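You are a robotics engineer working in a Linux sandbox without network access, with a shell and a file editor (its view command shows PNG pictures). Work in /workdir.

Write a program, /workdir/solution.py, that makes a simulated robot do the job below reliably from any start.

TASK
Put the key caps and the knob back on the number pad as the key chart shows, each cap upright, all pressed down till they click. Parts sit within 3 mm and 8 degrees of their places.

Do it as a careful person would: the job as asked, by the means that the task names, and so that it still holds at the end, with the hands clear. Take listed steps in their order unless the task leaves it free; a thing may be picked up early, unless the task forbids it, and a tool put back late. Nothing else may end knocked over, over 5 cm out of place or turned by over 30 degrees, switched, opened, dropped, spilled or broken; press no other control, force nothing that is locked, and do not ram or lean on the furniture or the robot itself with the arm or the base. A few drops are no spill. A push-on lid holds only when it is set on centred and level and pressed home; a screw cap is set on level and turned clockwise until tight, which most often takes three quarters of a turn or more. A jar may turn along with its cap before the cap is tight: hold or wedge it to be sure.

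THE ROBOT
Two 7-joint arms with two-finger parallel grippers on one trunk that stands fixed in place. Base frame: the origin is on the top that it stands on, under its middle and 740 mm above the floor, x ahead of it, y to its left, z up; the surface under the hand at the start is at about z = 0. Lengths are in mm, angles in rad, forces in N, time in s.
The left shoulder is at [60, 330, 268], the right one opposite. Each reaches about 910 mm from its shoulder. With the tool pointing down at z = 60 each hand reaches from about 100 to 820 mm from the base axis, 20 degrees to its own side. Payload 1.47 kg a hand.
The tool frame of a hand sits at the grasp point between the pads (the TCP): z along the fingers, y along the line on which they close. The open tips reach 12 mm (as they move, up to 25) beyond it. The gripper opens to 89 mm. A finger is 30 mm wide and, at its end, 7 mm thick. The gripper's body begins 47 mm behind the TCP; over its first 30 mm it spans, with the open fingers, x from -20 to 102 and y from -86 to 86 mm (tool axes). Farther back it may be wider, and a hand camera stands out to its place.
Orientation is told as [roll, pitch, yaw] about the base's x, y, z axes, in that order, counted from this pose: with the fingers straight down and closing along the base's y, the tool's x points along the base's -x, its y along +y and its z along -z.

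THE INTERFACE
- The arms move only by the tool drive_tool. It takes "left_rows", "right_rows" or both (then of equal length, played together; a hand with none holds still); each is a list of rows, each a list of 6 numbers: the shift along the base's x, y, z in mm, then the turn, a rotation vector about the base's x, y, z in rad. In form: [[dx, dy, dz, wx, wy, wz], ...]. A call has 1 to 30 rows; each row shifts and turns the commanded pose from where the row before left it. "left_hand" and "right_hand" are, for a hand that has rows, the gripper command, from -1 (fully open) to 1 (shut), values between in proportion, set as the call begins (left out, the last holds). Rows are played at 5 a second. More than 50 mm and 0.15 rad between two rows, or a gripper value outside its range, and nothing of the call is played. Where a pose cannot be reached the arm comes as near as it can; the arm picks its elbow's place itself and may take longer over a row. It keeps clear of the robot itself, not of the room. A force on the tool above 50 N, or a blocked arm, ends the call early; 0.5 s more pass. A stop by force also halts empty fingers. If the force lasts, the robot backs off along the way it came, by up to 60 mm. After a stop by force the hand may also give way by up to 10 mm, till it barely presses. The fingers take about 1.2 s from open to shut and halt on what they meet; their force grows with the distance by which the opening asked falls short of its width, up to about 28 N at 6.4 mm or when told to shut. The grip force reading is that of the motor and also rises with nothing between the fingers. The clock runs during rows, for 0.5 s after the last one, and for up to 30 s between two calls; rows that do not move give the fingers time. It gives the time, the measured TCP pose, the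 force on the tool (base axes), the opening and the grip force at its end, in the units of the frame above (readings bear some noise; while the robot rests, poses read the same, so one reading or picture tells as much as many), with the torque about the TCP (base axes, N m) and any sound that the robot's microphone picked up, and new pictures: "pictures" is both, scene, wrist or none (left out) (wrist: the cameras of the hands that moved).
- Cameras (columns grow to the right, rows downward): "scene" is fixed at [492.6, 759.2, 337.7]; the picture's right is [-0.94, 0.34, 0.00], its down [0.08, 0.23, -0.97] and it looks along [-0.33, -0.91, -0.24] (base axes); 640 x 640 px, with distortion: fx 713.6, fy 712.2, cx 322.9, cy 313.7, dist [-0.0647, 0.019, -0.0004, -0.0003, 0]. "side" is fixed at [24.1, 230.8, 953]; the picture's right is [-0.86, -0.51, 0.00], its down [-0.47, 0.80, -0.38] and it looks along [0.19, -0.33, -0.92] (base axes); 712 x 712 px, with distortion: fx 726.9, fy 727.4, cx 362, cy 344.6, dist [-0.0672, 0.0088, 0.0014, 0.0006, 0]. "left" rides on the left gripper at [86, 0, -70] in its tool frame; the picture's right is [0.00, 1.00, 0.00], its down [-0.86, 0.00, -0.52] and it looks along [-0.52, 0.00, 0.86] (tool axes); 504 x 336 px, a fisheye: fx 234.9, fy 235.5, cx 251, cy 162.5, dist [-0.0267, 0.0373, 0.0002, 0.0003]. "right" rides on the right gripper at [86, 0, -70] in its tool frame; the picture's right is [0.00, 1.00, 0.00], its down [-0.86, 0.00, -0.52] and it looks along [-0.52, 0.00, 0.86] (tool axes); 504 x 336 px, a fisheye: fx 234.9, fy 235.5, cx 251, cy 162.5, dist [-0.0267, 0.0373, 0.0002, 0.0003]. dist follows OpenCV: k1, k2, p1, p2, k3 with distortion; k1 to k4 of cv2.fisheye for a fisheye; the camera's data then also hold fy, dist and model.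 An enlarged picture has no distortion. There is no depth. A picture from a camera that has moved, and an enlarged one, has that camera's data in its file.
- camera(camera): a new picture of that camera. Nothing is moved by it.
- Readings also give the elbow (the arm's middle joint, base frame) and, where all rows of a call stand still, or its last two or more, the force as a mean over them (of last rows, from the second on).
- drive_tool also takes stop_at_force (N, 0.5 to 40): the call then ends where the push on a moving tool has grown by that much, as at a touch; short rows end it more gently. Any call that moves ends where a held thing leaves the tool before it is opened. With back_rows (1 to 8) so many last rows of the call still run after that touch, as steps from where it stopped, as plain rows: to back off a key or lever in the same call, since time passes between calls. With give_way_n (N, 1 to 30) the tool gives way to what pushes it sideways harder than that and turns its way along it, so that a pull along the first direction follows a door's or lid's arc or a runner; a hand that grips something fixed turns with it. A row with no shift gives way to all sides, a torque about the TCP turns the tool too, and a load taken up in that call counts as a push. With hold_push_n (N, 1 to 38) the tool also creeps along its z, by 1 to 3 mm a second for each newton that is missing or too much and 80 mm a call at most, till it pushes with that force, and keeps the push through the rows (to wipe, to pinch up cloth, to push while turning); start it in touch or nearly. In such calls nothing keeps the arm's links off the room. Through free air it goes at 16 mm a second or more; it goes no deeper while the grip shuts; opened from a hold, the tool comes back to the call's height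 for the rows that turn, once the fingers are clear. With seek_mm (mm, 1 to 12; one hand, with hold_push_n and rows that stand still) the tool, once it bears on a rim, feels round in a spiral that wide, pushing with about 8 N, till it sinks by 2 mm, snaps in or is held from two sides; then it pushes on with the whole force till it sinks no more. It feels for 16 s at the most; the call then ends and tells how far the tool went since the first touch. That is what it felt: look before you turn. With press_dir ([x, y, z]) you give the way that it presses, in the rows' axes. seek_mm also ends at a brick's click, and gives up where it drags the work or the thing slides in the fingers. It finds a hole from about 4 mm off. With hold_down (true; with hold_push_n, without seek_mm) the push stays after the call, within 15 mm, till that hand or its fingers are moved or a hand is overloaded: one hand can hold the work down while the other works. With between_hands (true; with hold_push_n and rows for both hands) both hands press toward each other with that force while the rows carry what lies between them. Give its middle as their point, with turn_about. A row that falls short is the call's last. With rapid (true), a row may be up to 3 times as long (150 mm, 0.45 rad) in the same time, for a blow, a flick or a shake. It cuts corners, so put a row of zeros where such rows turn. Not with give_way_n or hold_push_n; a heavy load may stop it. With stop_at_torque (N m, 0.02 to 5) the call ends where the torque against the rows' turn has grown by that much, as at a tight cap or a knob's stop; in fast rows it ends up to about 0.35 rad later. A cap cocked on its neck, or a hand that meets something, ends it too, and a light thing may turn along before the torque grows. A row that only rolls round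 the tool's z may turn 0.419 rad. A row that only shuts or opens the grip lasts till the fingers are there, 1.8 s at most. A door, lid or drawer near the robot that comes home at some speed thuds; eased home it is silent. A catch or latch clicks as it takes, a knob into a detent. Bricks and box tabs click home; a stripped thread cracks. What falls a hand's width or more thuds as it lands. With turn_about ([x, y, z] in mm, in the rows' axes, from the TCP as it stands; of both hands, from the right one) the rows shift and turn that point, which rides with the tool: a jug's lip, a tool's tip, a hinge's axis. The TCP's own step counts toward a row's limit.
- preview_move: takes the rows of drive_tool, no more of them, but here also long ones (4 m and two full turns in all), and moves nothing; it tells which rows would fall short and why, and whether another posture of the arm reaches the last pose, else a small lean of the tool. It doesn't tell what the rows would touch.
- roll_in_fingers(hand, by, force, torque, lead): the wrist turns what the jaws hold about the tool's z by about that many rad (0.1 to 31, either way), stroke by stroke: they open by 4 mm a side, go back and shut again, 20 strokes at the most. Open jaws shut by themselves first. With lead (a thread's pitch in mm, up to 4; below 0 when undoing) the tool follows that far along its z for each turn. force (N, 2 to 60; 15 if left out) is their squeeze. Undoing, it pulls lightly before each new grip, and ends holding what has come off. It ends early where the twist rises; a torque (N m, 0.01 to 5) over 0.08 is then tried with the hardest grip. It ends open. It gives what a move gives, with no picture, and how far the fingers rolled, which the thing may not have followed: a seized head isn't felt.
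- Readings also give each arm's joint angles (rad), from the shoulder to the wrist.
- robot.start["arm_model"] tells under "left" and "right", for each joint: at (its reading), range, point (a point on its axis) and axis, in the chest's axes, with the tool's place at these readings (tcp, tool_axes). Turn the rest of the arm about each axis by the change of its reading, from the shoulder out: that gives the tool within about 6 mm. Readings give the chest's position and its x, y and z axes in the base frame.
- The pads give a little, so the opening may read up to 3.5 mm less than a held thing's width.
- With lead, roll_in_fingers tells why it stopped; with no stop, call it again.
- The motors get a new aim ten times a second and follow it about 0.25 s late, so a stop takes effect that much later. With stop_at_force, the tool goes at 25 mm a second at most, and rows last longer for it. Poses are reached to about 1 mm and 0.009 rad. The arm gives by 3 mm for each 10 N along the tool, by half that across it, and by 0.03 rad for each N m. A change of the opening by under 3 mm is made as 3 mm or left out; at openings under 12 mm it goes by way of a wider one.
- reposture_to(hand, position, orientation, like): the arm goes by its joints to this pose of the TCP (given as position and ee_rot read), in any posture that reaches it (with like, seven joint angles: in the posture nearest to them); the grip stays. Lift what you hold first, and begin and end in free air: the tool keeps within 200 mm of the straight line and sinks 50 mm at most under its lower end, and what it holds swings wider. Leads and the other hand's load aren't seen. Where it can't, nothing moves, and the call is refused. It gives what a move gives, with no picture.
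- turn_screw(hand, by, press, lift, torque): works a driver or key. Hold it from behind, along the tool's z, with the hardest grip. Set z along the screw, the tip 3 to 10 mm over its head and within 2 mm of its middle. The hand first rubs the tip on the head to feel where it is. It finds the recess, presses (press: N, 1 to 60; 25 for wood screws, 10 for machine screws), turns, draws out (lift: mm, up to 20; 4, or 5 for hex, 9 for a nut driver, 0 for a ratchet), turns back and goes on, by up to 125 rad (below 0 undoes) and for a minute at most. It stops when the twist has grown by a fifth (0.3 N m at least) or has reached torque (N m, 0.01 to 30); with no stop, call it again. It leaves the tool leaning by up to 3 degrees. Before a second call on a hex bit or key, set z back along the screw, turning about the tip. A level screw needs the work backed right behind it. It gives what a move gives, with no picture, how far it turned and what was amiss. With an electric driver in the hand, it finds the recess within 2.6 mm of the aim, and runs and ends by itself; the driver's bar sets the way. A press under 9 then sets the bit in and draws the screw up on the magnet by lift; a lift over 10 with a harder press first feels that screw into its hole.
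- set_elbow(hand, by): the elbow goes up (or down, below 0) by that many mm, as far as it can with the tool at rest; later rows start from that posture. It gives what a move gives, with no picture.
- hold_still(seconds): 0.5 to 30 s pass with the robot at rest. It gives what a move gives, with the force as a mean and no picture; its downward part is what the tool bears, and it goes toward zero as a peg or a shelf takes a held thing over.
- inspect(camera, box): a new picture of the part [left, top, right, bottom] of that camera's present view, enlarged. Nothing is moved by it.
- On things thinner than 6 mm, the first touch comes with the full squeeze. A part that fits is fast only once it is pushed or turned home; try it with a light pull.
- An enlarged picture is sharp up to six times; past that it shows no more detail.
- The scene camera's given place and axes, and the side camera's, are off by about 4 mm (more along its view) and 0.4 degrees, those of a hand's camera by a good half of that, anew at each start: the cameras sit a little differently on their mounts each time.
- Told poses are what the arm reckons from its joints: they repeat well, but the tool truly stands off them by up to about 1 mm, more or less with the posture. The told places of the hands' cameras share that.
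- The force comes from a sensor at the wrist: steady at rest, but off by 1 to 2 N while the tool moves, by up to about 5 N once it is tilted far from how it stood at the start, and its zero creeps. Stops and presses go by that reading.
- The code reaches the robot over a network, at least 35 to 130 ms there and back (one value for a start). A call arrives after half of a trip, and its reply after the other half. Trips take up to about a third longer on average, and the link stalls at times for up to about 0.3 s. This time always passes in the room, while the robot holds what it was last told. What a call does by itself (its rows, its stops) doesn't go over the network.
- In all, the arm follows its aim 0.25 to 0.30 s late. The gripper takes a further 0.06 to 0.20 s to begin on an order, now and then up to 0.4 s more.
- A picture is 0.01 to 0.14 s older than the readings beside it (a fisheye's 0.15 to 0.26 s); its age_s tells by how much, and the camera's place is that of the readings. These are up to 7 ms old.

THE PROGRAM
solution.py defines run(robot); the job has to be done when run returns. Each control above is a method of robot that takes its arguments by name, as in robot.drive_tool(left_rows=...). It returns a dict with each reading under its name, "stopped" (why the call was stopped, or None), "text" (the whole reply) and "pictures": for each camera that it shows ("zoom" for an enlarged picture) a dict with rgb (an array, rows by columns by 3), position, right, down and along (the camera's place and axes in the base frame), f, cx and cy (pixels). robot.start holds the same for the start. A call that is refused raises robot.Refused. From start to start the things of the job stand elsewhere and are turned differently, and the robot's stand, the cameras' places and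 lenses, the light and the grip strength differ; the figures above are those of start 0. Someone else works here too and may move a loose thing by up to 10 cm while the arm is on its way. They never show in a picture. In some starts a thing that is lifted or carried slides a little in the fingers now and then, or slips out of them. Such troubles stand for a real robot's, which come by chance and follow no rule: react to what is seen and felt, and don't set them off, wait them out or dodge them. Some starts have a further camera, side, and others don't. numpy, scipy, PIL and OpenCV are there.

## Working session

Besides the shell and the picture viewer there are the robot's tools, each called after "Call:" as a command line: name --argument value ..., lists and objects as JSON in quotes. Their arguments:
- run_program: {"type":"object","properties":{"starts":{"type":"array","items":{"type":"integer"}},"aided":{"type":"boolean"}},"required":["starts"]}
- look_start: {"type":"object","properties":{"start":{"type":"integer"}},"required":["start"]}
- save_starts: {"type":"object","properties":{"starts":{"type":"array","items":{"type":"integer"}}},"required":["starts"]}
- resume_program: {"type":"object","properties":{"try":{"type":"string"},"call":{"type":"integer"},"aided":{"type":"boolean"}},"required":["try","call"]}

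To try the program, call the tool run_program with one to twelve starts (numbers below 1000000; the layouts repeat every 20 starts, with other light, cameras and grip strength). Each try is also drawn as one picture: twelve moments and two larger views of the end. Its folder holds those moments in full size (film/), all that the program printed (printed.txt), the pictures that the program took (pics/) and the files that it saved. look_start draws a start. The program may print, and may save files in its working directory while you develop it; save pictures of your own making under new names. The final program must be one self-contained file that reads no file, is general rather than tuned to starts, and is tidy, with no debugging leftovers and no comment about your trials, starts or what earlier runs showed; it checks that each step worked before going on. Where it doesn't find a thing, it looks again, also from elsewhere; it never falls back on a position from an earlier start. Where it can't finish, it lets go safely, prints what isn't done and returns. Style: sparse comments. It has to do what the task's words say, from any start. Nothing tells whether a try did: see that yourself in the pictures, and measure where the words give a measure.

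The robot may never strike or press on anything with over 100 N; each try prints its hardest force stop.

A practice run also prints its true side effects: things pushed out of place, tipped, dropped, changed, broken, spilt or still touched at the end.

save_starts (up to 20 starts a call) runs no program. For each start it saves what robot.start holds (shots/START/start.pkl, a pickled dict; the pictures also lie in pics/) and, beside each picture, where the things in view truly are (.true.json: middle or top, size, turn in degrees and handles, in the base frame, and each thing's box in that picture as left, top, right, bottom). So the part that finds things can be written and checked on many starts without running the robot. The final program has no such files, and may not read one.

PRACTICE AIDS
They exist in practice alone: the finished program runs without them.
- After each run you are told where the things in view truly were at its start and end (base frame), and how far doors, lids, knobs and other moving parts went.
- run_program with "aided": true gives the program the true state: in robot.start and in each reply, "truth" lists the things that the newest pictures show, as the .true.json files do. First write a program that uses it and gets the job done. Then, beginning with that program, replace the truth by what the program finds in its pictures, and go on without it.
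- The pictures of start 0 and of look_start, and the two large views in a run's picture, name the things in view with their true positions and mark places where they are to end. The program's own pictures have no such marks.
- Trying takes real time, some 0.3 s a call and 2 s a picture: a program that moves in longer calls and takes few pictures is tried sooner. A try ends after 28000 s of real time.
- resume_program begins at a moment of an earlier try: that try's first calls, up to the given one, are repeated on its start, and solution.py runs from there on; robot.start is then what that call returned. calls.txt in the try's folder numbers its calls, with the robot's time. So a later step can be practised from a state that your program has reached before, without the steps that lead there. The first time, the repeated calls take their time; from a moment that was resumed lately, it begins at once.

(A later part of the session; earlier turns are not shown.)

View /workdir/tmp/a.png

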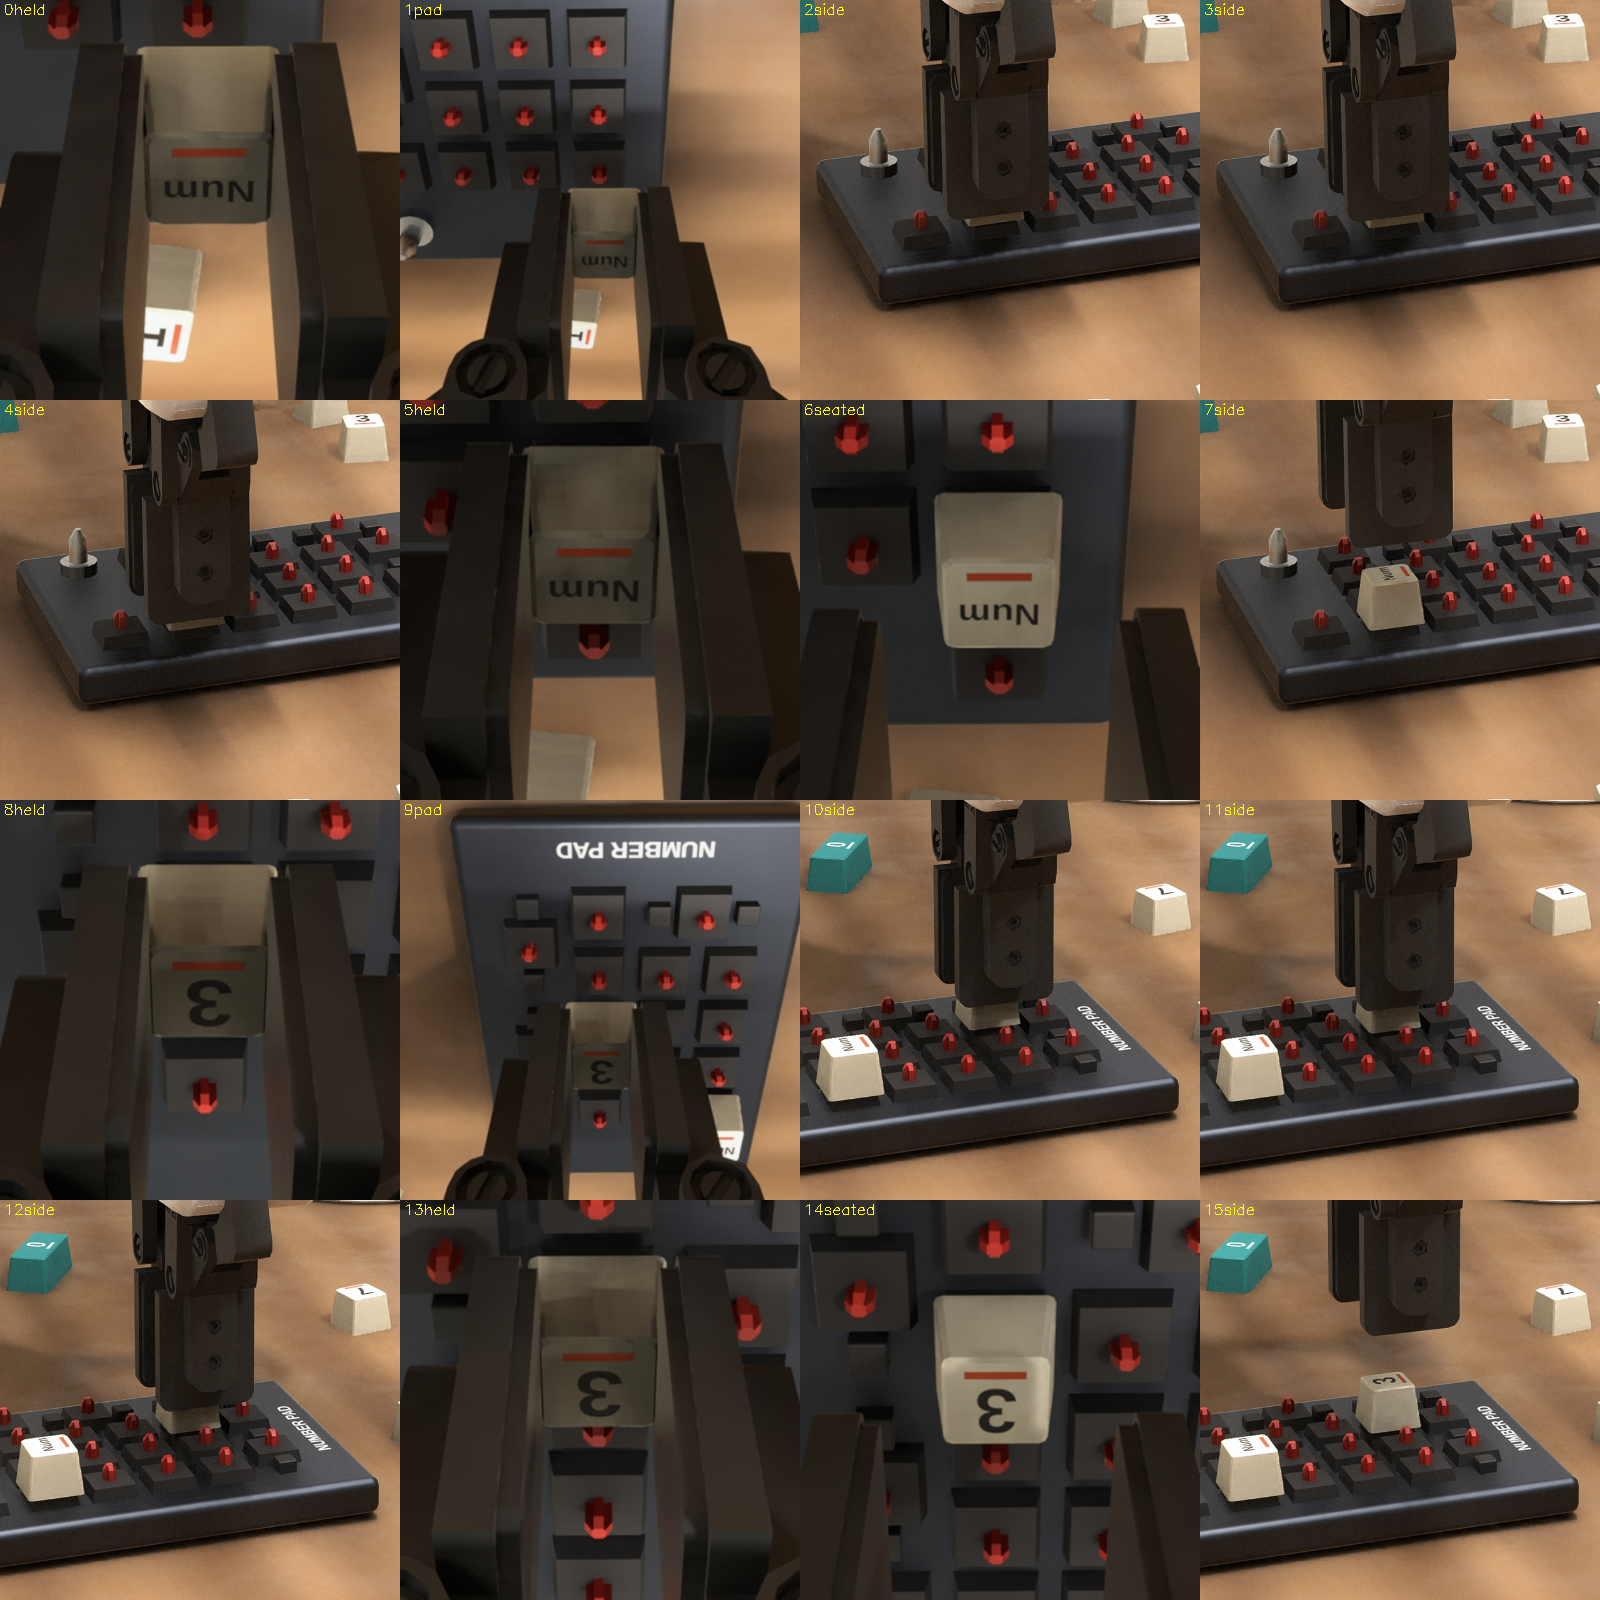

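```bash
cd /workdir && ls -la && cat base_explore.py && cat lib1.py
```

```text
total 84
drwxr-xr-x  7 agent agent  4096 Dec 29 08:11 .
drwxr-xr-x 22 root  root   4096 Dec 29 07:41 ..
-rw-r--r--  1 agent agent  3178 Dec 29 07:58 base_explore.py
-rw-r--r--  1 agent agent   250 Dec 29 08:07 build1.sh
-rw-r--r--  1 agent agent  1267 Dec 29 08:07 exp1.py
-rw-r--r--  1 agent agent  3043 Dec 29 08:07 exp_common.py
-rw-r--r--  1 agent agent  5821 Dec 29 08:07 lib1.py
-rw-r--r--  1 agent agent  8084 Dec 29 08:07 lib1g.py
drwxr-xr-x  2 agent agent  4096 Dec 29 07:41 pics
drwxr-xr-x  9 agent agent  4096 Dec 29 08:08 runs
drwxr-xr-x 22 agent agent  4096 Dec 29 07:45 shots
-rw-r--r--  1 agent agent   357 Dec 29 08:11 show.py
-rw-r--r--  1 agent agent 15572 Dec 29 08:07 solution.py
drwxr-xr-x  3 agent agent  4096 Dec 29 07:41 start0
drwxr-xr-x  2 agent agent  4096 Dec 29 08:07 tmp
-rw-r--r--  1 agent agent   663 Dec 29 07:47 tools_montage.py
import numpy as np, cv2, pickle
from scipy.spatial.transform import Rotation as Rot
R0=np.diag([-1.,1,-1])
def Rof(rpy): return Rot.from_euler('xyz',rpy).as_matrix()@R0
class X:
    def __init__(s,robot):
        s.r=robot; s.last=robot.start; s.log=[]
    def pose(s,h): return np.array(s.last[h+'_position'],float),Rof(s.last[h+'_ee_rot'])
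    def show(s,h,tag=''):
        l=s.last
        print(tag,'t',l['clock'],'p',l[h+'_position'],'rot',l[h+'_ee_rot'],'F',l[h+'_force'],'T',l[h+'_torque'],'gap',l[h+'_finger_gap'],l[h+'_finger_force'],'stopped',l['stopped'])
    def rows(s,h,p,rpy,step=40,rstep=0.14):
        p0,Ra=s.pose(h); Rb=Rof(rpy)
        d=np.array(p,float)-p0; w=Rot.from_matrix(Rb@Ra.T).as_rotvec()
        n=int(max(1,np.ceil(np.linalg.norm(d)/step),np.ceil(np.linalg.norm(w)/rstep)))
        return [list(map(float,np.r_[d,w]/n))]*n
    def drive(s,h,rows,grip=None,**kw):
        a={h+'_rows':rows}
        if grip is not None: a[h+'_hand']=grip
        s.last=s.r.drive_tool(**a,**kw); return s.last
    def go(s,h,p,rpy,grip=None,step=40,pad=1,**kw):
        rows=s.rows(h,p,rpy,step)+[[0]*6]*pad
        while rows:
            s.drive(h,rows[:30],grip,**kw); rows=rows[30:]
        return s.last
    def grip(s,h,g,n=6): return s.drive(h,[[0]*6]*n,g)
    def snap(s,c,tag,box=None):
        r=s.r.camera(camera=c) if box is None else s.r.inspect(camera=c,box=[int(b) for b in box])
        p=r['pictures'][c if box is None else 'zoom']
        s.log.append((tag,c,box,p,{k:v for k,v in s.last.items() if k not in('pictures',)},r.get('truth')))
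        return p
    def save(s): pickle.dump(s.log,open('log.pkl','wb'))
def project(p,X):
    X=np.atleast_2d(X)-p['position']
    c=np.stack([X@p['right'],X@p['down'],X@p['along']],1)
    x=c[:,:2]/c[:,2:]; r=np.linalg.norm(x,axis=1)+1e-12
    m=p.get('model'); k=p.get('dist')
    if m=='fisheye':
        t=np.arctan2(np.linalg.norm(c[:,:2],axis=1),c[:,2]); x=c[:,:2]/(np.linalg.norm(c[:,:2],axis=1)[:,None]+1e-12)*(t*(1+k[0]*t**2+k[1]*t**4+k[2]*t**6+k[3]*t**8))[:,None]
    elif m=='radial':
        r2=r*r; a=1+k[0]*r2+k[1]*r2**2+k[4]*r2**3
        x=np.stack([x[:,0]*a+2*k[2]*x[:,0]*x[:,1]+k[3]*(r2+2*x[:,0]**2),x[:,1]*a+k[2]*(r2+2*x[:,1]**2)+2*k[3]*x[:,0]*x[:,1]],1)
    return x*[p['f'],p.get('fy',p['f'])]+[p['cx'],p['cy']]
def boxat(p,X,half):
    u=project(p,X)[0]; H,W=p['rgb'].shape[:2]; u=np.clip(np.round(u),half,[W-half,H-half]); return [u[0]-half,u[1]-half,u[0]+half,u[1]+half]
def adj(p,c):
    c=np.asarray(c,float)
    R=np.array([p['right'],p['down'],p['along']]).T
    R2=R@Rot.from_rotvec(c[3:]*1e-3).as_matrix()
    return dict(p,position=p['position']+R@c[:3],right=R2[:,0],down=R2[:,1],along=R2[:,2])
def rectify(p,c,z,hx,hy,res,a=0.):
    u,v=np.meshgrid(np.arange(-round(hx*res),round(hx*res)+1)/res,-np.arange(-round(hy*res),round(hy*res)+1)/res)
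    co,si=np.cos(a),np.sin(a)
    W=np.stack([c[0]+co*u-si*v,c[1]+si*u+co*v,z+0*u],-1)
    U=project(p,W.reshape(-1,3)).reshape(u.shape+(2,)).astype(np.float32)
    return cv2.remap(p['rgb'],U[...,0],U[...,1],cv2.INTER_LINEAR),W
def tcp_for_cam(c,yaw,pitch):
    return np.array(c,float)-Rof([0,pitch,yaw])@np.array([86,0,-70.])
import base64, zlib, pickle
import cv2, numpy as np
from scipy.optimize import least_squares
from scipy.spatial.transform import Rotation
GLYPHS = """@@GLYPHS@@"""
NAMES = ['Esc','Num','/','x','-','7','8','9','4','5','6','1','2','3','Del','+','Enter','0']
LONG = ('+','Enter','0')
PITCH=19.2
CELLS=[(0,3.15625),(0,2),(1,2),(2,2),(3,2),(0,1),(1,1),(2,1),(0,0),(1,0),(2,0),(0,-1),(1,-1),(2,-1),(2,-2),(3,0.5),(3,-1.5),(0.5,-2)]
SLOT={n:np.array([(c-1.5)*PITCH,r*PITCH]) for n,(c,r) in zip(NAMES,CELLS)}
SLOT['knob']=np.array([1.5*PITCH,3.15625*PITCH])
RES=6
def rotz(a):
    c,s=np.cos(a),np.sin(a); return np.array([[c,-s,0],[s,c,0],[0,0,1.]])
def rotv(w): return Rotation.from_rotvec(w).as_matrix()
def turn(R): return Rotation.from_matrix(R).as_rotvec()
def wrap(a): return (a+np.pi)%(2*np.pi)-np.pi
def grid(hx,hy,res):
    u,v=np.meshgrid(np.arange(-round(hx*res),round(hx*res)+1)/res,-np.arange(-round(hy*res),round(hy*res)+1)/res)
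    return np.stack([u,v,0*u],-1)
class View:
    def __init__(s,pic,mount=np.zeros(6)):
        s.pic=pic; s.rgb=pic['rgb']
        R=np.array([pic['right'],pic['down'],pic['along']]).T
        s.pos=pic['position']+R@mount[:3]; s.R=R@rotv(mount[3:])
        s.f=np.array([pic['f'],pic.get('fy',pic['f'])]); s.c=np.array([pic['cx'],pic['cy']])
    def project(s,X):
        c=(np.asarray(X,float)-s.pos)@s.R
        if s.pic.get('model')=='fisheye':
            r=np.linalg.norm(c[...,:2],axis=-1,keepdims=True)+1e-9; t=np.arctan2(r,c[...,2:]); k=s.pic['dist']
            return c[...,:2]/r*t*(1+k[0]*t**2+k[1]*t**4+k[2]*t**6+k[3]*t**8)*s.f+s.c
        return c[...,:2]/np.maximum(c[...,2:],1e-3)*s.f+s.c
    def sample(s,X):
        u=s.project(X).astype(np.float32)
        return cv2.remap(s.rgb,u[...,0],u[...,1],cv2.INTER_LINEAR).astype(np.float32)
    def sees(s,X,m=0):
        u=s.project(X); return np.all((u>=m)&(u<=np.array(s.rgb.shape[1::-1])-1-m),axis=-1)
FACE=grid(9,9,RES)
INNER=(abs(FACE[...,0])<=6)&(abs(FACE[...,1])<=6.2)
def templates():
    raw=np.frombuffer(zlib.decompress(base64.b85decode(''.join(GLYPHS.split()))),np.uint8).reshape(len(NAMES),26,36)/7
    u,v=FACE[...,0],FACE[...,1]
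    bar=np.clip((4.2-abs(u))*RES+0.5,0,1)*np.clip((0.63-abs(v+4.76))*RES+0.5,0,1)
    out={}
    for n,g in zip(NAMES,raw):
        t=cv2.remap(g.astype(np.float32),(u*3+17.5).astype(np.float32),((5.5-v)*3).astype(np.float32),cv2.INTER_CUBIC)
        out[n]=(t+cv2.GaussianBlur(bar,(0,0),0.6)*(1 if n in LONG else 0.87)).astype(np.float32)
    return out
TEMPLATE=templates()
def ink(rgb,teal,res):
    k=cv2.getStructuringElement(cv2.MORPH_ELLIPSE,(int(3.6*res)|1,)*2)
    g=np.ascontiguousarray(rgb[...,0 if teal else 1]); soft=cv2.GaussianBlur(g,(0,0),0.25*res)
    if teal:
        b=cv2.morphologyEx(soft,cv2.MORPH_OPEN,k); G=cv2.morphologyEx(cv2.GaussianBlur(np.ascontiguousarray(rgb[...,1]),(0,0),0.25*res),cv2.MORPH_OPEN,k)
        return (g-b)/(G+4)
    b=cv2.morphologyEx(soft,cv2.MORPH_CLOSE,k); return (b-g)/(b+4)
def fit_legend(view,name,R,t,sigma,blurs=(0.8,0.5,0.3,0.3,0.2,0.2,0.2)):
    """6-dof pose of a cap's top face; sigma is the prior spread about R, t"""
    X=FACE[INNER]; total=np.zeros(6); W=1/np.asarray(sigma,float)
    for b in blurs:
        I=cv2.GaussianBlur(ink(view.sample(FACE@R.T+t),name in LONG,RES),(0,0),b*RES)
        T=cv2.GaussianBlur(TEMPLATE[name],(0,0),b*RES)
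        i=I[INNER]-I[INNER].mean(); m=T[INNER]-T[INNER].mean()
        score=i@m/(np.linalg.norm(i)*np.linalg.norm(m)+1e-9)
        if score<0.1: return R,t,0.
        gain=np.linalg.norm(m)/np.linalg.norm(i)
        gy,gx=np.gradient((T+I*gain)/2,1/RES); gx,gy=gx[INNER],-gy[INNER]
        ray=X-(view.pos-t)@R
        g=np.stack([gx,gy,-(gx*ray[:,0]+gy*ray[:,1])/ray[:,2]],1)
        J=np.c_[g,np.cross(X,g)]; J-=J.mean(0); J-=np.outer(m,m@J)/(m@m)
        r=m-i*gain; w=1/(3*np.sqrt(np.mean(r**2))+0.02)/ (b*RES)
        d=np.linalg.solve(J.T@J*w*w+np.diag(W*W),J.T@r*w*w-W*W*total)
        total+=d; t=t+R@d[:3]; R=R@rotv(d[3:])
    return R,t,score
def shift_legend(view,name,R,t,reach):
    G=grid(9+reach,9+reach,3)
    I=cv2.GaussianBlur(ink(view.sample(G@R.T+t),name in LONG,3),(0,0),0.8)
    T=cv2.GaussianBlur(TEMPLATE[name],(0,0),2)[18:-18:2,18:-18:2]
    s=cv2.matchTemplate(I,T,cv2.TM_CCOEFF_NORMED)[9:-9,9:-9]
    y,x=np.unravel_index(np.argmax(s),s.shape)
    return t+R@G[y+27,x+27],s.max()
STEM_Z=19.8
def stem_at(view,R,t,reach):
    G=grid(reach+4,reach+4,5); rgb=cv2.GaussianBlur(view.sample(G@R.T+t),(0,0),1)
    red=(rgb[...,0]-np.maximum(rgb[...,1],rgb[...,2]))/(rgb[...,0]+12)
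    n,lab,st,ce=cv2.connectedComponentsWithStats((red>0.36).astype(np.uint8))
    best=None
    for k in range(1,n):
        c=G[lab==k].mean(0)
        if 7<st[k,4]/25<40 and max(st[k,2:4])<45 and abs(c).max()<reach and (best is None or np.linalg.norm(c)<np.linalg.norm(best)): best=c
    return None if best is None else t+R@best
def fit_pad(view,pad,seated=(),skip=(),top=30,reach=4):
    R=rotz(pad[3]); pts=[]
    for n in NAMES:
        if n in skip: continue
        X=np.r_[SLOT[n],top if n in seated else STEM_Z]; t=pad[:3]+R@X
        if not view.sees(t,25): continue
        if n in seated:
            t2,s=shift_legend(view,n,R,t,reach)
            if s<0.5: continue
            _,p,s=fit_legend(view,n,R,t2,[2,2,1e-3,1e-4,1e-4,0.02])
            if s>0.85: pts.append((n,X,p))
        else:
            p=stem_at(view,R,t,reach)
            if p is not None: pts.append((n,X,p))
    X=np.array([p[1] for p in pts]); P=np.array([p[2] for p in pts]); D=P-view.pos
    def res(v):
        W=X@rotz(v[3]).T+v[:3]
        return np.r_[((W-view.pos)[:,:2]-D[:,:2]*((W-view.pos)[:,2:]/D[:,2:])).ravel(),(v[2]-pad[2])*0.1]
    r=least_squares(res,pad,loss='cauchy',f_scale=0.2)
    return r.x,[(p[0],np.round(e,2)) for p,e in zip(pts,r.fun[:-1].reshape(-1,2))]
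```

```bash
cd /workdir && cat exp_common.py exp1.py build1.sh show.py && cat tmp/ik.py tmp/caps.py && ls tmp runs shots/0 shots/0/pics
```

```text
np.set_printoptions(precision=2,suppress=True,linewidth=170)
CAL=np.array([-0.25,0.24,-1.62,5.29e-3,-2.5e-3,6.38e-3])
CAPS={'1':(382,23,171.5),'Esc':(373,-104,-57.3),'knob':(426,-71,0),'+':(419,-153,-92.8),'-':(357,-170,-174),'Enter':(328.5,-220,-88.3),'0':(243,-218,-121.4),'5':(193,-187,11.2),'3':(191,-140,169.2),'Num':(212,-105,-91.7),'7':(142.5,-122.5,10.9),'9':(164,-7,-62.7),'2':(109,13.5,-156.4),'4':(76,70,100.2),'Del':(165.5,60.5,20.2),'6':(241,235,-177.3),'8':(274.5,161.5,171.7),'/':(313,159,163.7),'x':(367,192.4,-114.2)}
PAD=np.array([267.8,3.2,0,-np.pi/2+0.002])
def g_of(gap): return 1-2*gap/88.7
class E(X):
    h='right'
    def extra(s):
        t=s.last['text'].split('\n')
        return [l for l in t if not l.startswith(('left_','right_','clock','chest','right joints','left joints'))]
    def st(s,tag):
        l=s.last; h=s.h
        print(tag,l[h+'_position'],l[h+'_ee_rot'],'F',l.get(h+'_mean force',l[h+'_force']),'gap',l[h+'_finger_gap'],[e[:90] for e in s.extra()])
    def zoom(s,X,half,tag):
        p,R=s.pose(s.h); pic=dict(s.r.start['pictures'][s.h],position=p+R@[86,0,-70],right=R@[0,1,0],down=R@[-0.8548,0,-0.519],along=R@[-0.519,0,0.8548])
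        return View(s.snap(s.h,tag,boxat(pic,X,half)),CAL)
    def to(s,p,yaw,**k):
        y0=s.last[s.h+'_ee_rot'][2]
        return s.go(s.h,p,[0,0,yaw],**k)
    def step(s,d,n=1,still=2,**k): return s.drive(s.h,[list(map(float,np.r_[d,0,0,0]/n))]*n+[[0]*6]*still,**k)
    def pick(s,n,k,depth):
        c=CAPS[n]; yaw=wrap(np.radians(c[2])+np.pi/2+k*np.pi/2)
        p=s.pose(s.h)[0]; s.to([p[0],p[1],max(p[2],85)],s.last[s.h+'_ee_rot'][2],pad=0)
        s.to([c[0],c[1],85],yaw,grip=g_of(28)); s.to([c[0],c[1],39-depth],yaw); s.grip(s.h,1,4); s.st('grasp '+n)
        p,R=s.pose(s.h); s.rel=(R.T@rotz(np.radians(c[2])),np.array([0,0,25.-depth]))
        s.step([0,0,45],3); s.k=k; s.n=n
    def held(s):
        p,R=s.pose(s.h); Rc=R@s.rel[0]; t=p+R@s.rel[1]
        v=s.zoom(t,42,'held'); t,sc=shift_legend(v,s.n,Rc,t,4)
        Rc,t,sc=fit_legend(v,s.n,Rc,t,[3,3,3,.2,.2,.2]); s.rel=(R.T@Rc,R.T@(t-p))
        print('held',s.rel[1],np.degrees(turn(rotz(-PAD[3])@Rc)),round(sc,3))
    def hover(s,n,seated=(),top=30,off=(0,0)):
        yaw=wrap(PAD[3]+np.pi/2+s.k*np.pi/2); T=PAD[:3]+rotz(PAD[3])@np.r_[SLOT[n],0]
        s.to([T[0],T[1],53+s.rel[1][2]],yaw,pad=2); s.held()
        v=s.zoom(T+[0,0,25],80,'pad'); pad,r=fit_pad(v,PAD,seated,top=top); print('pad',pad,len(r),np.abs([e for n,e in r]).max())
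        s.pad=pad; s.T=pad[:3]+rotz(pad[3])@np.r_[SLOT[n]+off,0]
    def bottom(s):
        p,R=s.pose(s.h); return p+R@(s.rel[1]+s.rel[0]@[0,0,-14.])
    def align(s,z):
        d=np.r_[s.T[:2],z+s.T[2]]-s.bottom(); s.step(d,2); print('align',z,s.bottom()-s.T)
    def begin(s):
        s.go('left',[400,450,350],[0,0,0.8])
        s.go(s.h,[330,-100,300],[0,0,-0.5])
        s.last=s.r.reposture_to(hand=s.h,position=[300,-100,150],orientation=[0,0,-0.5],like=[0.3,-0.5,0.5,2.6,0.3,0.85,-1.7]); s.st('reposture'); print(s.last['right_joint angles'])
def run(robot):
    x=E(robot); x.begin()
    cmd=x.pose(x.h)[0]
    for d in [[0,0,-10],[0,0,-10],[0.3,0,0],[0.3,0,0],[0.3,0,0],[-0.3,0,0],[-0.3,0,0],[-0.3,0,0],[-0.3,0,0],[0,0.4,0],[0,0.4,0],[0,0.4,0],[0,-0.4,0],[0,-0.4,0],[0,-0.4,0],[0,0,-3],[0.3,0,-3],[-0.3,0,-3],[0,0.3,-3],[0,-0.3,-3],[0,0,3],[0,0,3]]:
        p0=x.pose(x.h)[0]; x.step(d); cmd=cmd+d; print(d,x.pose(x.h)[0]-p0,x.pose(x.h)[0]-cmd,x.last['right_ee_rot'])
    for n,k,depth in [('Num',0,9),('3',0,5)]:
        x.pick(n,k,depth); x.hover(n); x.align(30); x.align(25)
        s=robot.start['pictures']['scene']
        for i in range(22):
            x.step([0,0,-1.0]); x.st('%.1f'%(x.bottom()-x.T)[2])
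            if i in(4,8,21): x.snap('scene','side',boxat(s,x.T+[0,0,25],54))
            if 'click' in x.last['text'] or x.last['right_force'][2]>30: break
        x.snap('scene','side',boxat(s,x.T+[0,0,25],54))
        x.step([0,0,x.last['right_force'][2]*0.3]); x.st('eased'); x.held()
        x.grip(x.h,g_of(26),3); x.st('open'); x.step([0,0,30],2)
        v=x.zoom(x.T+[0,0,30],42,'seated'); R,t,sc=fit_legend(v,n,rotz(PAD[3]),x.T+[0,0,30],[3,3,3,.2,.2,.2]); print('seated',t-x.T,np.degrees(turn(rotz(-x.pad[3])@R)),sc)
        x.snap('scene','side',boxat(s,x.T+[0,0,25],54))
    x.save()
python3 - "$@" <<'P'
import sys
s=open('lib1.py').read().replace('@@GLYPHS@@',open('tmp/glyphs.txt').read())
open('lib1g.py','w').write(s)
if len(sys.argv)>1: open('solution.py','w').write(open('base_explore.py').read()+s+open(sys.argv[1]).read())
P
import sys,pickle,glob
from tools_montage import *
L=pickle.load(open(glob.glob('runs/%03d*/log.pkl'%int(sys.argv[1]))[0],'rb'))
k=[i for i,l in enumerate(L) if len(sys.argv)<5 or l[0] in sys.argv[4].split(',')]
montage([cv2.resize(L[i][3]['rgb'][...,::-1],(int(sys.argv[3]),)*2) for i in k],int(sys.argv[2]),'tmp/a.png',labels=[str(i)+L[i][0] for i in k])
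import sys; sys.path.insert(0,'.')
from base_explore import *
np.set_printoptions(precision=3,suppress=True,linewidth=150)
d=pickle.load(open('shots/0/start.pkl','rb'))
class Arm:
    def __init__(s,m):
        s.at=np.array(m['at']); s.P=np.array(m['point'])+[0,0,268]; s.A=np.array(m['axis']); s.A/=np.linalg.norm(s.A,axis=1)[:,None]
        s.tcp=np.array(m['tcp'])+[0,0,268]; s.R=np.array(m['tool_axes']).T; s.range=np.array(m['range'])
    def fk(s,q):
        R=np.eye(3); t=np.zeros(3); P=[];A=[]
        Rs=Rot.from_rotvec(s.A*(q-s.at)[:,None]).as_matrix()
        for i in range(7):
            P.append(R@s.P[i]+t); A.append(R@s.A[i])
            t=t+R@(s.P[i]-Rs[i]@s.P[i]); R=R@Rs[i]
        return R@s.tcp+t,R@s.R,np.array(P),np.array(A)
    def follow(s,q,p,R,n=20,W=np.ones(7)):
        p0,Ra,_,_=s.fk(q); w=Rot.from_matrix(R@Ra.T).as_rotvec()
        for k in list(range(1,n+1))+[n,n]:
            pt=p0+(p-p0)*k/n; Rt=Rot.from_rotvec(w*k/n).as_matrix()@Ra
            pc,Rc,P,A=s.fk(q)
            J=np.r_[np.cross(A,pc-P).T/1000,A.T]
            e=np.r_[(pt-pc)/1000,Rot.from_matrix(Rt@Rc.T).as_rotvec()]
            q=q+W*(np.linalg.pinv(J*W)@e)
        return q
if __name__=='__main__':
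    a=Arm(d['arm_model']['right'])
    L=[l[4] for l in pickle.load(open('runs/007_start0/log.pkl','rb')) if l[0]=='full']
    for l0,l1 in zip(L,L[1:]):
        q0=np.array(l0['right_joint angles']); q1=np.array(l1['right_joint angles'])
        q=a.follow(q0,np.array(l1['right_position']),Rof(l1['right_ee_rot']))
        print(q1,(q-q1),a.fk(q1)[0]-l1['right_position'])
    p,R,P,A=a.fk(np.zeros(7)); print(P,A,p,R)
    p,R,P,A=Arm(d['arm_model']['left']).fk(np.zeros(7)); print(P,A,p,R)
import sys; sys.path.insert(0,'.'); sys.path.insert(0,'tmp')
from ik import *
from tools_montage import *
# capsules at zero posture relative to the shoulder axis: (link, a, b, r)
CAPS=[(1,(0,0,268),(0,75,268),50),(2,(0,80,268),(0,70,400),48),(2,(0,70,400),(0,0,410),48),(3,(0,0,430),(52,0,561),50),(4,(52,0,561),(52,-75,561),46),(4,(52,-75,561),(-25,-10,740),42),(5,(-25,0,740),(-25,0,903),45),(6,(-25,0,903),(-101,0,903),45),(6,(-101,0,880),(-101,0,1000),45)]
def frames(a,q):
    R=np.eye(3); t=np.zeros(3); out=[(R,t)]
    Rs=Rot.from_rotvec(a.A*(q-a.at)[:,None]).as_matrix()
    for i in range(7):
        t=t+R@(a.P[i]-Rs[i]@a.P[i]); R=R@Rs[i]; out.append((R,t))
    return out
ims=[]
for s,c in [(0,'scene'),(3,'scene'),(8,'scene'),(2,'side'),(15,'side'),(6,'side')]:
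    d=pickle.load(open(f'shots/{s}/start.pkl','rb')); p=d['pictures'][c]; im=p['rgb'][...,::-1].copy()
    for h,sg in(('right',-1),('left',1)):
        a=Arm(d['arm_model'][h]); F0=frames(a,np.zeros(7)); F=frames(a,a.at)
        for k,A,B,r in CAPS:
            X=np.linspace(A,B,5)+[60,330*sg,0]
            X=(X-F0[k][1])@F0[k][0]; X=X@F[k][0].T+F[k][1]
            for x in X:
                z=(x-p['position'])@p['along']
                if z>100:
                    u=project(p,x)[0]
                    if abs(u).max()<2000: cv2.circle(im,(int(u[0]),int(u[1])),int(r*p['f']/z),[(0,0,255),(0,255,0),(255,0,0)][k%3],1)
    ims.append(cv2.resize(im,(640,640)))
montage(ims,3,'tmp/a.png')
runs:
002_start13
003_start0
004_start0
005_start0
006_start0
007_start0
008_start0

shots/0:
pics
start.pkl

shots/0/pics:
000_left.json
000_left.png
000_left.true.json
000_right.json
000_right.png
000_right.true.json
000_scene.json
000_scene.png
000_scene.true.json
000_side.json
000_side.png
000_side.true.json

tmp:
a.png
b.png
ba.pkl
ba.py
capposes.pkl
caps.py
e.py
geo.py
glyphs.txt
ik.py
mk_templates.py
mos.py
side0.png
side12.png
side16.png
side4.png
side8.png
t.py
tmpl.py
v.py
walls.py
```

View /workdir/start0/pics/000_side.png

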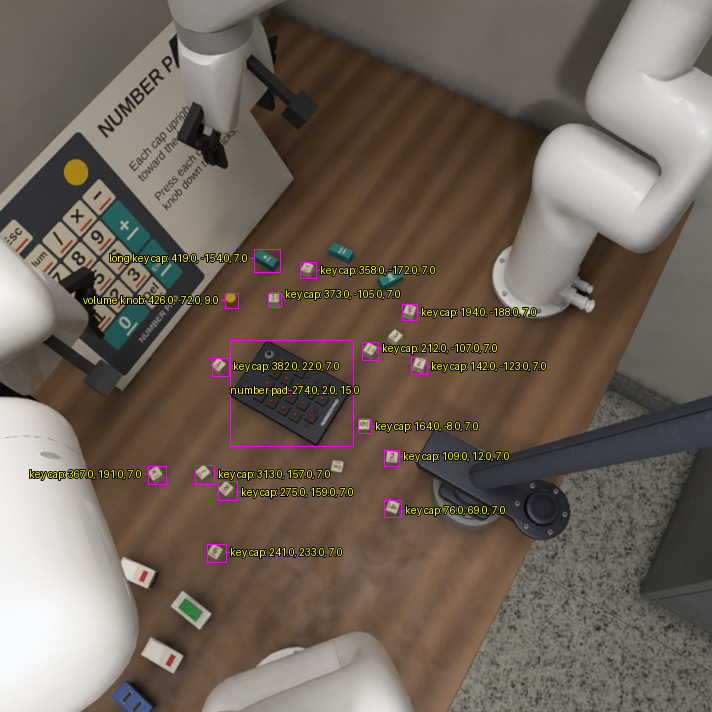

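View /workdir/start0/pics/000_scene.png

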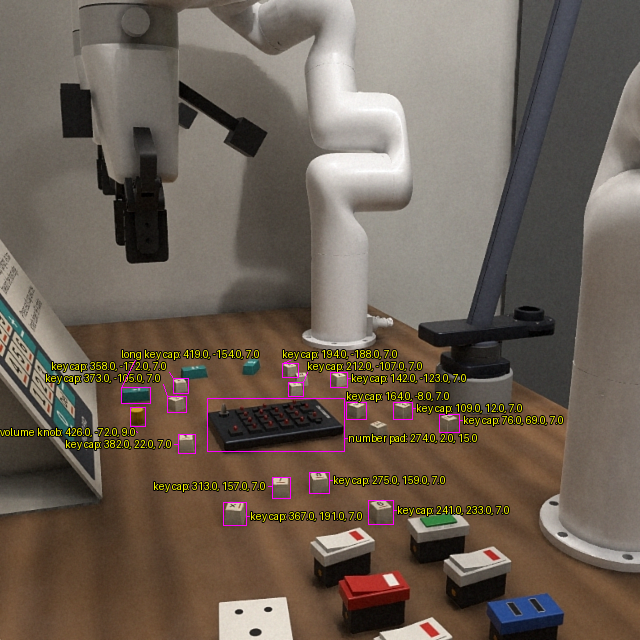

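```bash
cd /workdir && python3 show.py 8 4 380 && cat tools_montage.py && cat tmp/mos.py tmp/ba.py && ls runs/008_start0 && head -c 1500 shots/0/pics/000_side.true.json
```

```text
import cv2, numpy as np
def montage(ims, cols, out=None, scale=1.0, labels=None):
    ims=[cv2.resize(i,None,fx=scale,fy=scale,interpolation=cv2.INTER_AREA if scale<1 else cv2.INTER_CUBIC) if scale!=1 else i.copy() for i in ims]
    h=max(i.shape[0] for i in ims); w=max(i.shape[1] for i in ims)
    rows=(len(ims)+cols-1)//cols
    M=np.zeros((rows*h,cols*w,3),np.uint8)
    for k,i in enumerate(ims):
        if i.ndim==2: i=cv2.cvtColor(i,cv2.COLOR_GRAY2BGR)
        if labels: cv2.putText(i,str(labels[k]),(3,14),0,0.5,(0,255,255),1)
        M[(k//cols)*h:(k//cols)*h+i.shape[0],(k%cols)*w:(k%cols)*w+i.shape[1]]=i
    if out: cv2.imwrite(out,M)
    return M
import sys; sys.path.insert(0,'.')
from base_explore import *
from tools_montage import *
L=pickle.load(open('runs/006_start0/log.pkl','rb'))
ims=[]
for i in [0,7]:
    im,W=rectify(L[i][3],[290,0],14,380,290,1.2,-np.pi/2)
    f=im.astype(float); 
    hsv=cv2.cvtColor(im,cv2.COLOR_RGB2HSV)
    m=((f[...,1]>0.85*f[...,0])&(f[...,1]>100)).astype(np.uint8)
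    n,lab,st,ce=cv2.connectedComponentsWithStats(m)
    im=im[...,::-1].copy()
    for k in range(1,n):
        if 60<st[k,4]<1200:
            w=W[int(ce[k][1]),int(ce[k][0])]
            cv2.putText(im,'%d,%d'%(w[0],w[1]),(int(ce[k][0])+10,int(ce[k][1])),0,0.4,(0,255,255),1)
    ims.append(im)
montage(ims,2,'tmp/a.png')
import sys; sys.path.insert(0,'.')
from base_explore import *
from scipy.optimize import least_squares
L=pickle.load(open('runs/005_start0/log.pkl','rb'))
P=19.05
cells=[(0,5.3),(0,4),(1,4),(2,4),(3,4),(0,3),(1,3),(2,3),(3,2.5),(0,2),(1,2),(2,2),(0,1),(1,1),(2,1),(3,0.5),(0.5,0),(2,0)]
S=np.array([[(c-1.5)*P,-46+r*P,21] for c,r in cells])
def toworld(S,q): 
    c,s=np.cos(q[2]),np.sin(q[2]); return np.c_[q[0]+c*S[:,0]-s*S[:,1],q[1]+s*S[:,0]+c*S[:,1],S[:,2]]
obs=[]
for l in L[:32]:
    if not l[0].startswith('pad'): continue
    p=l[3]; im=p['rgb'].astype(np.float32)
    red=(im[...,0]-np.maximum(im[...,1],im[...,2]))/(im[...,0]+12)
    m=(red>0.36).astype(np.uint8)
    n,lab,st,ce=cv2.connectedComponentsWithStats(m)
    W=toworld(S,[274,2,-np.pi/2]); U=project(p,W)
    for i,u in enumerate(U):
        sc=p['f']/((W[i]-p['position'])@p['along'])
        if min(u)<6*sc or max(u)>504-6*sc: continue
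        ok=[k for k in range(1,n) if 6<st[k,4]/sc**2<35 and np.linalg.norm(ce[k]-u)<6*sc]
        if len(ok)==1: obs.append((p,i,ce[ok[0]],sc,tuple(l[4]['right_position'])))
print(len(obs))
views=sorted(set(o[4] for o in obs))
def adj(p,c,d=np.zeros(3)):
    R=np.array([p['right'],p['down'],p['along']]).T
    R2=R@Rot.from_rotvec(c[3:]*1e-3).as_matrix()
    return dict(p,position=p['position']+R@c[:3]+d,right=R2[:,0],down=R2[:,1],along=R2[:,2])
def res(v):
    c=v[:6]; X=v[6:6+54].reshape(-1,3); D=v[60:].reshape(-1,3)
    return np.r_[np.concatenate([(project(adj(p,c,D[views.index(w)]),X[i])[0]-u)/sc for p,i,u,sc,w in obs]),D.ravel()*0.3]
r=least_squares(res,np.r_[np.zeros(6),toworld(S,[274,2,-np.pi/2]).ravel(),np.zeros(3*len(views))])
np.set_printoptions(precision=2,suppress=True)
print(r.x[:6],np.std(r.fun)); print(r.x[6:60].reshape(-1,3)); print(r.x[60:].reshape(-1,3))
pickle.dump((r.x,views),open('tmp/ba.pkl','wb'))
calls.txt
film
film.png
log.pkl
pics
printed.txt
solution.py
{"time_s": 0.0, "things": [{"name": "number pad", "centre": [274.0, 2.0, 15.0], "size": [96.0, 142.0, 29.0], "yaw": -90.0, "tilt": 0, "foot_top_z": [0.0, 29.0], "box": [230, 340, 353, 446]}, {"name": "volume knob", "centre": [426.0, -72.0, 9.0], "size": [16.0, 16.0, 18.0], "yaw": 124.0, "tilt": 0, "foot_top_z": [0.0, 18.0], "box": [225, 293, 238, 308]}, {"name": "key cap", "centre": [373.0, -105.0, 7.0], "size": [18.0, 18.0, 14.0], "yaw": -57.0, "tilt": 0, "foot_top_z": [0.0, 14.0], "box": [268, 293, 281, 307]}, {"name": "key cap", "centre": [212.0, -107.0, 7.0], "size": [18.0, 18.0, 14.0], "yaw": -91.0, "tilt": 0, "foot_top_z": [0.0, 14.0], "box": [362, 342, 378, 360]}, {"name": "key cap", "centre": [313.0, 157.0, 7.0], "size": [18.0, 18.0, 14.0], "yaw": 164.0, "tilt": 0, "foot_top_z": [0.0, 14.0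], "box": [195, 465, 214, 484]}, {"name": "key cap", "centre": [367.0, 191.0, 7.0], "size": [18.0, 18.0, 14.0], "yaw": -114.0, "tilt": 0, "foot_top_z": [0.0, 14.0], "box": [148, 466, 166, 484]}, {"name": "key cap", "centre": [358.0, -172.0, 7.0], "size": [18.0, 18.0, 14.0], "yaw": -174.0, "tilt": 0, "foot_top_z": [0.0, 14.0], "box": [300, 262, 316, 278]}, {"name": "key cap", "centre": [142.0, -123.0, 7.0], "size": [18.0, 18.0, 14.0], "yaw": 11.0, "tilt": 0, "foot_top_z": [0.0, 14.0], "box": [411, 357, 427, 374]}, {"name": "key cap", "centre": [275.0, 159.0, 7.0], "size": [18.0, 18.0, 14.0], "yaw": 172.0, "tilt": 0, "foot_top_z": [0.0, 14.0], "box": [218, 481, 237, 500]}, {"name": "ke
```

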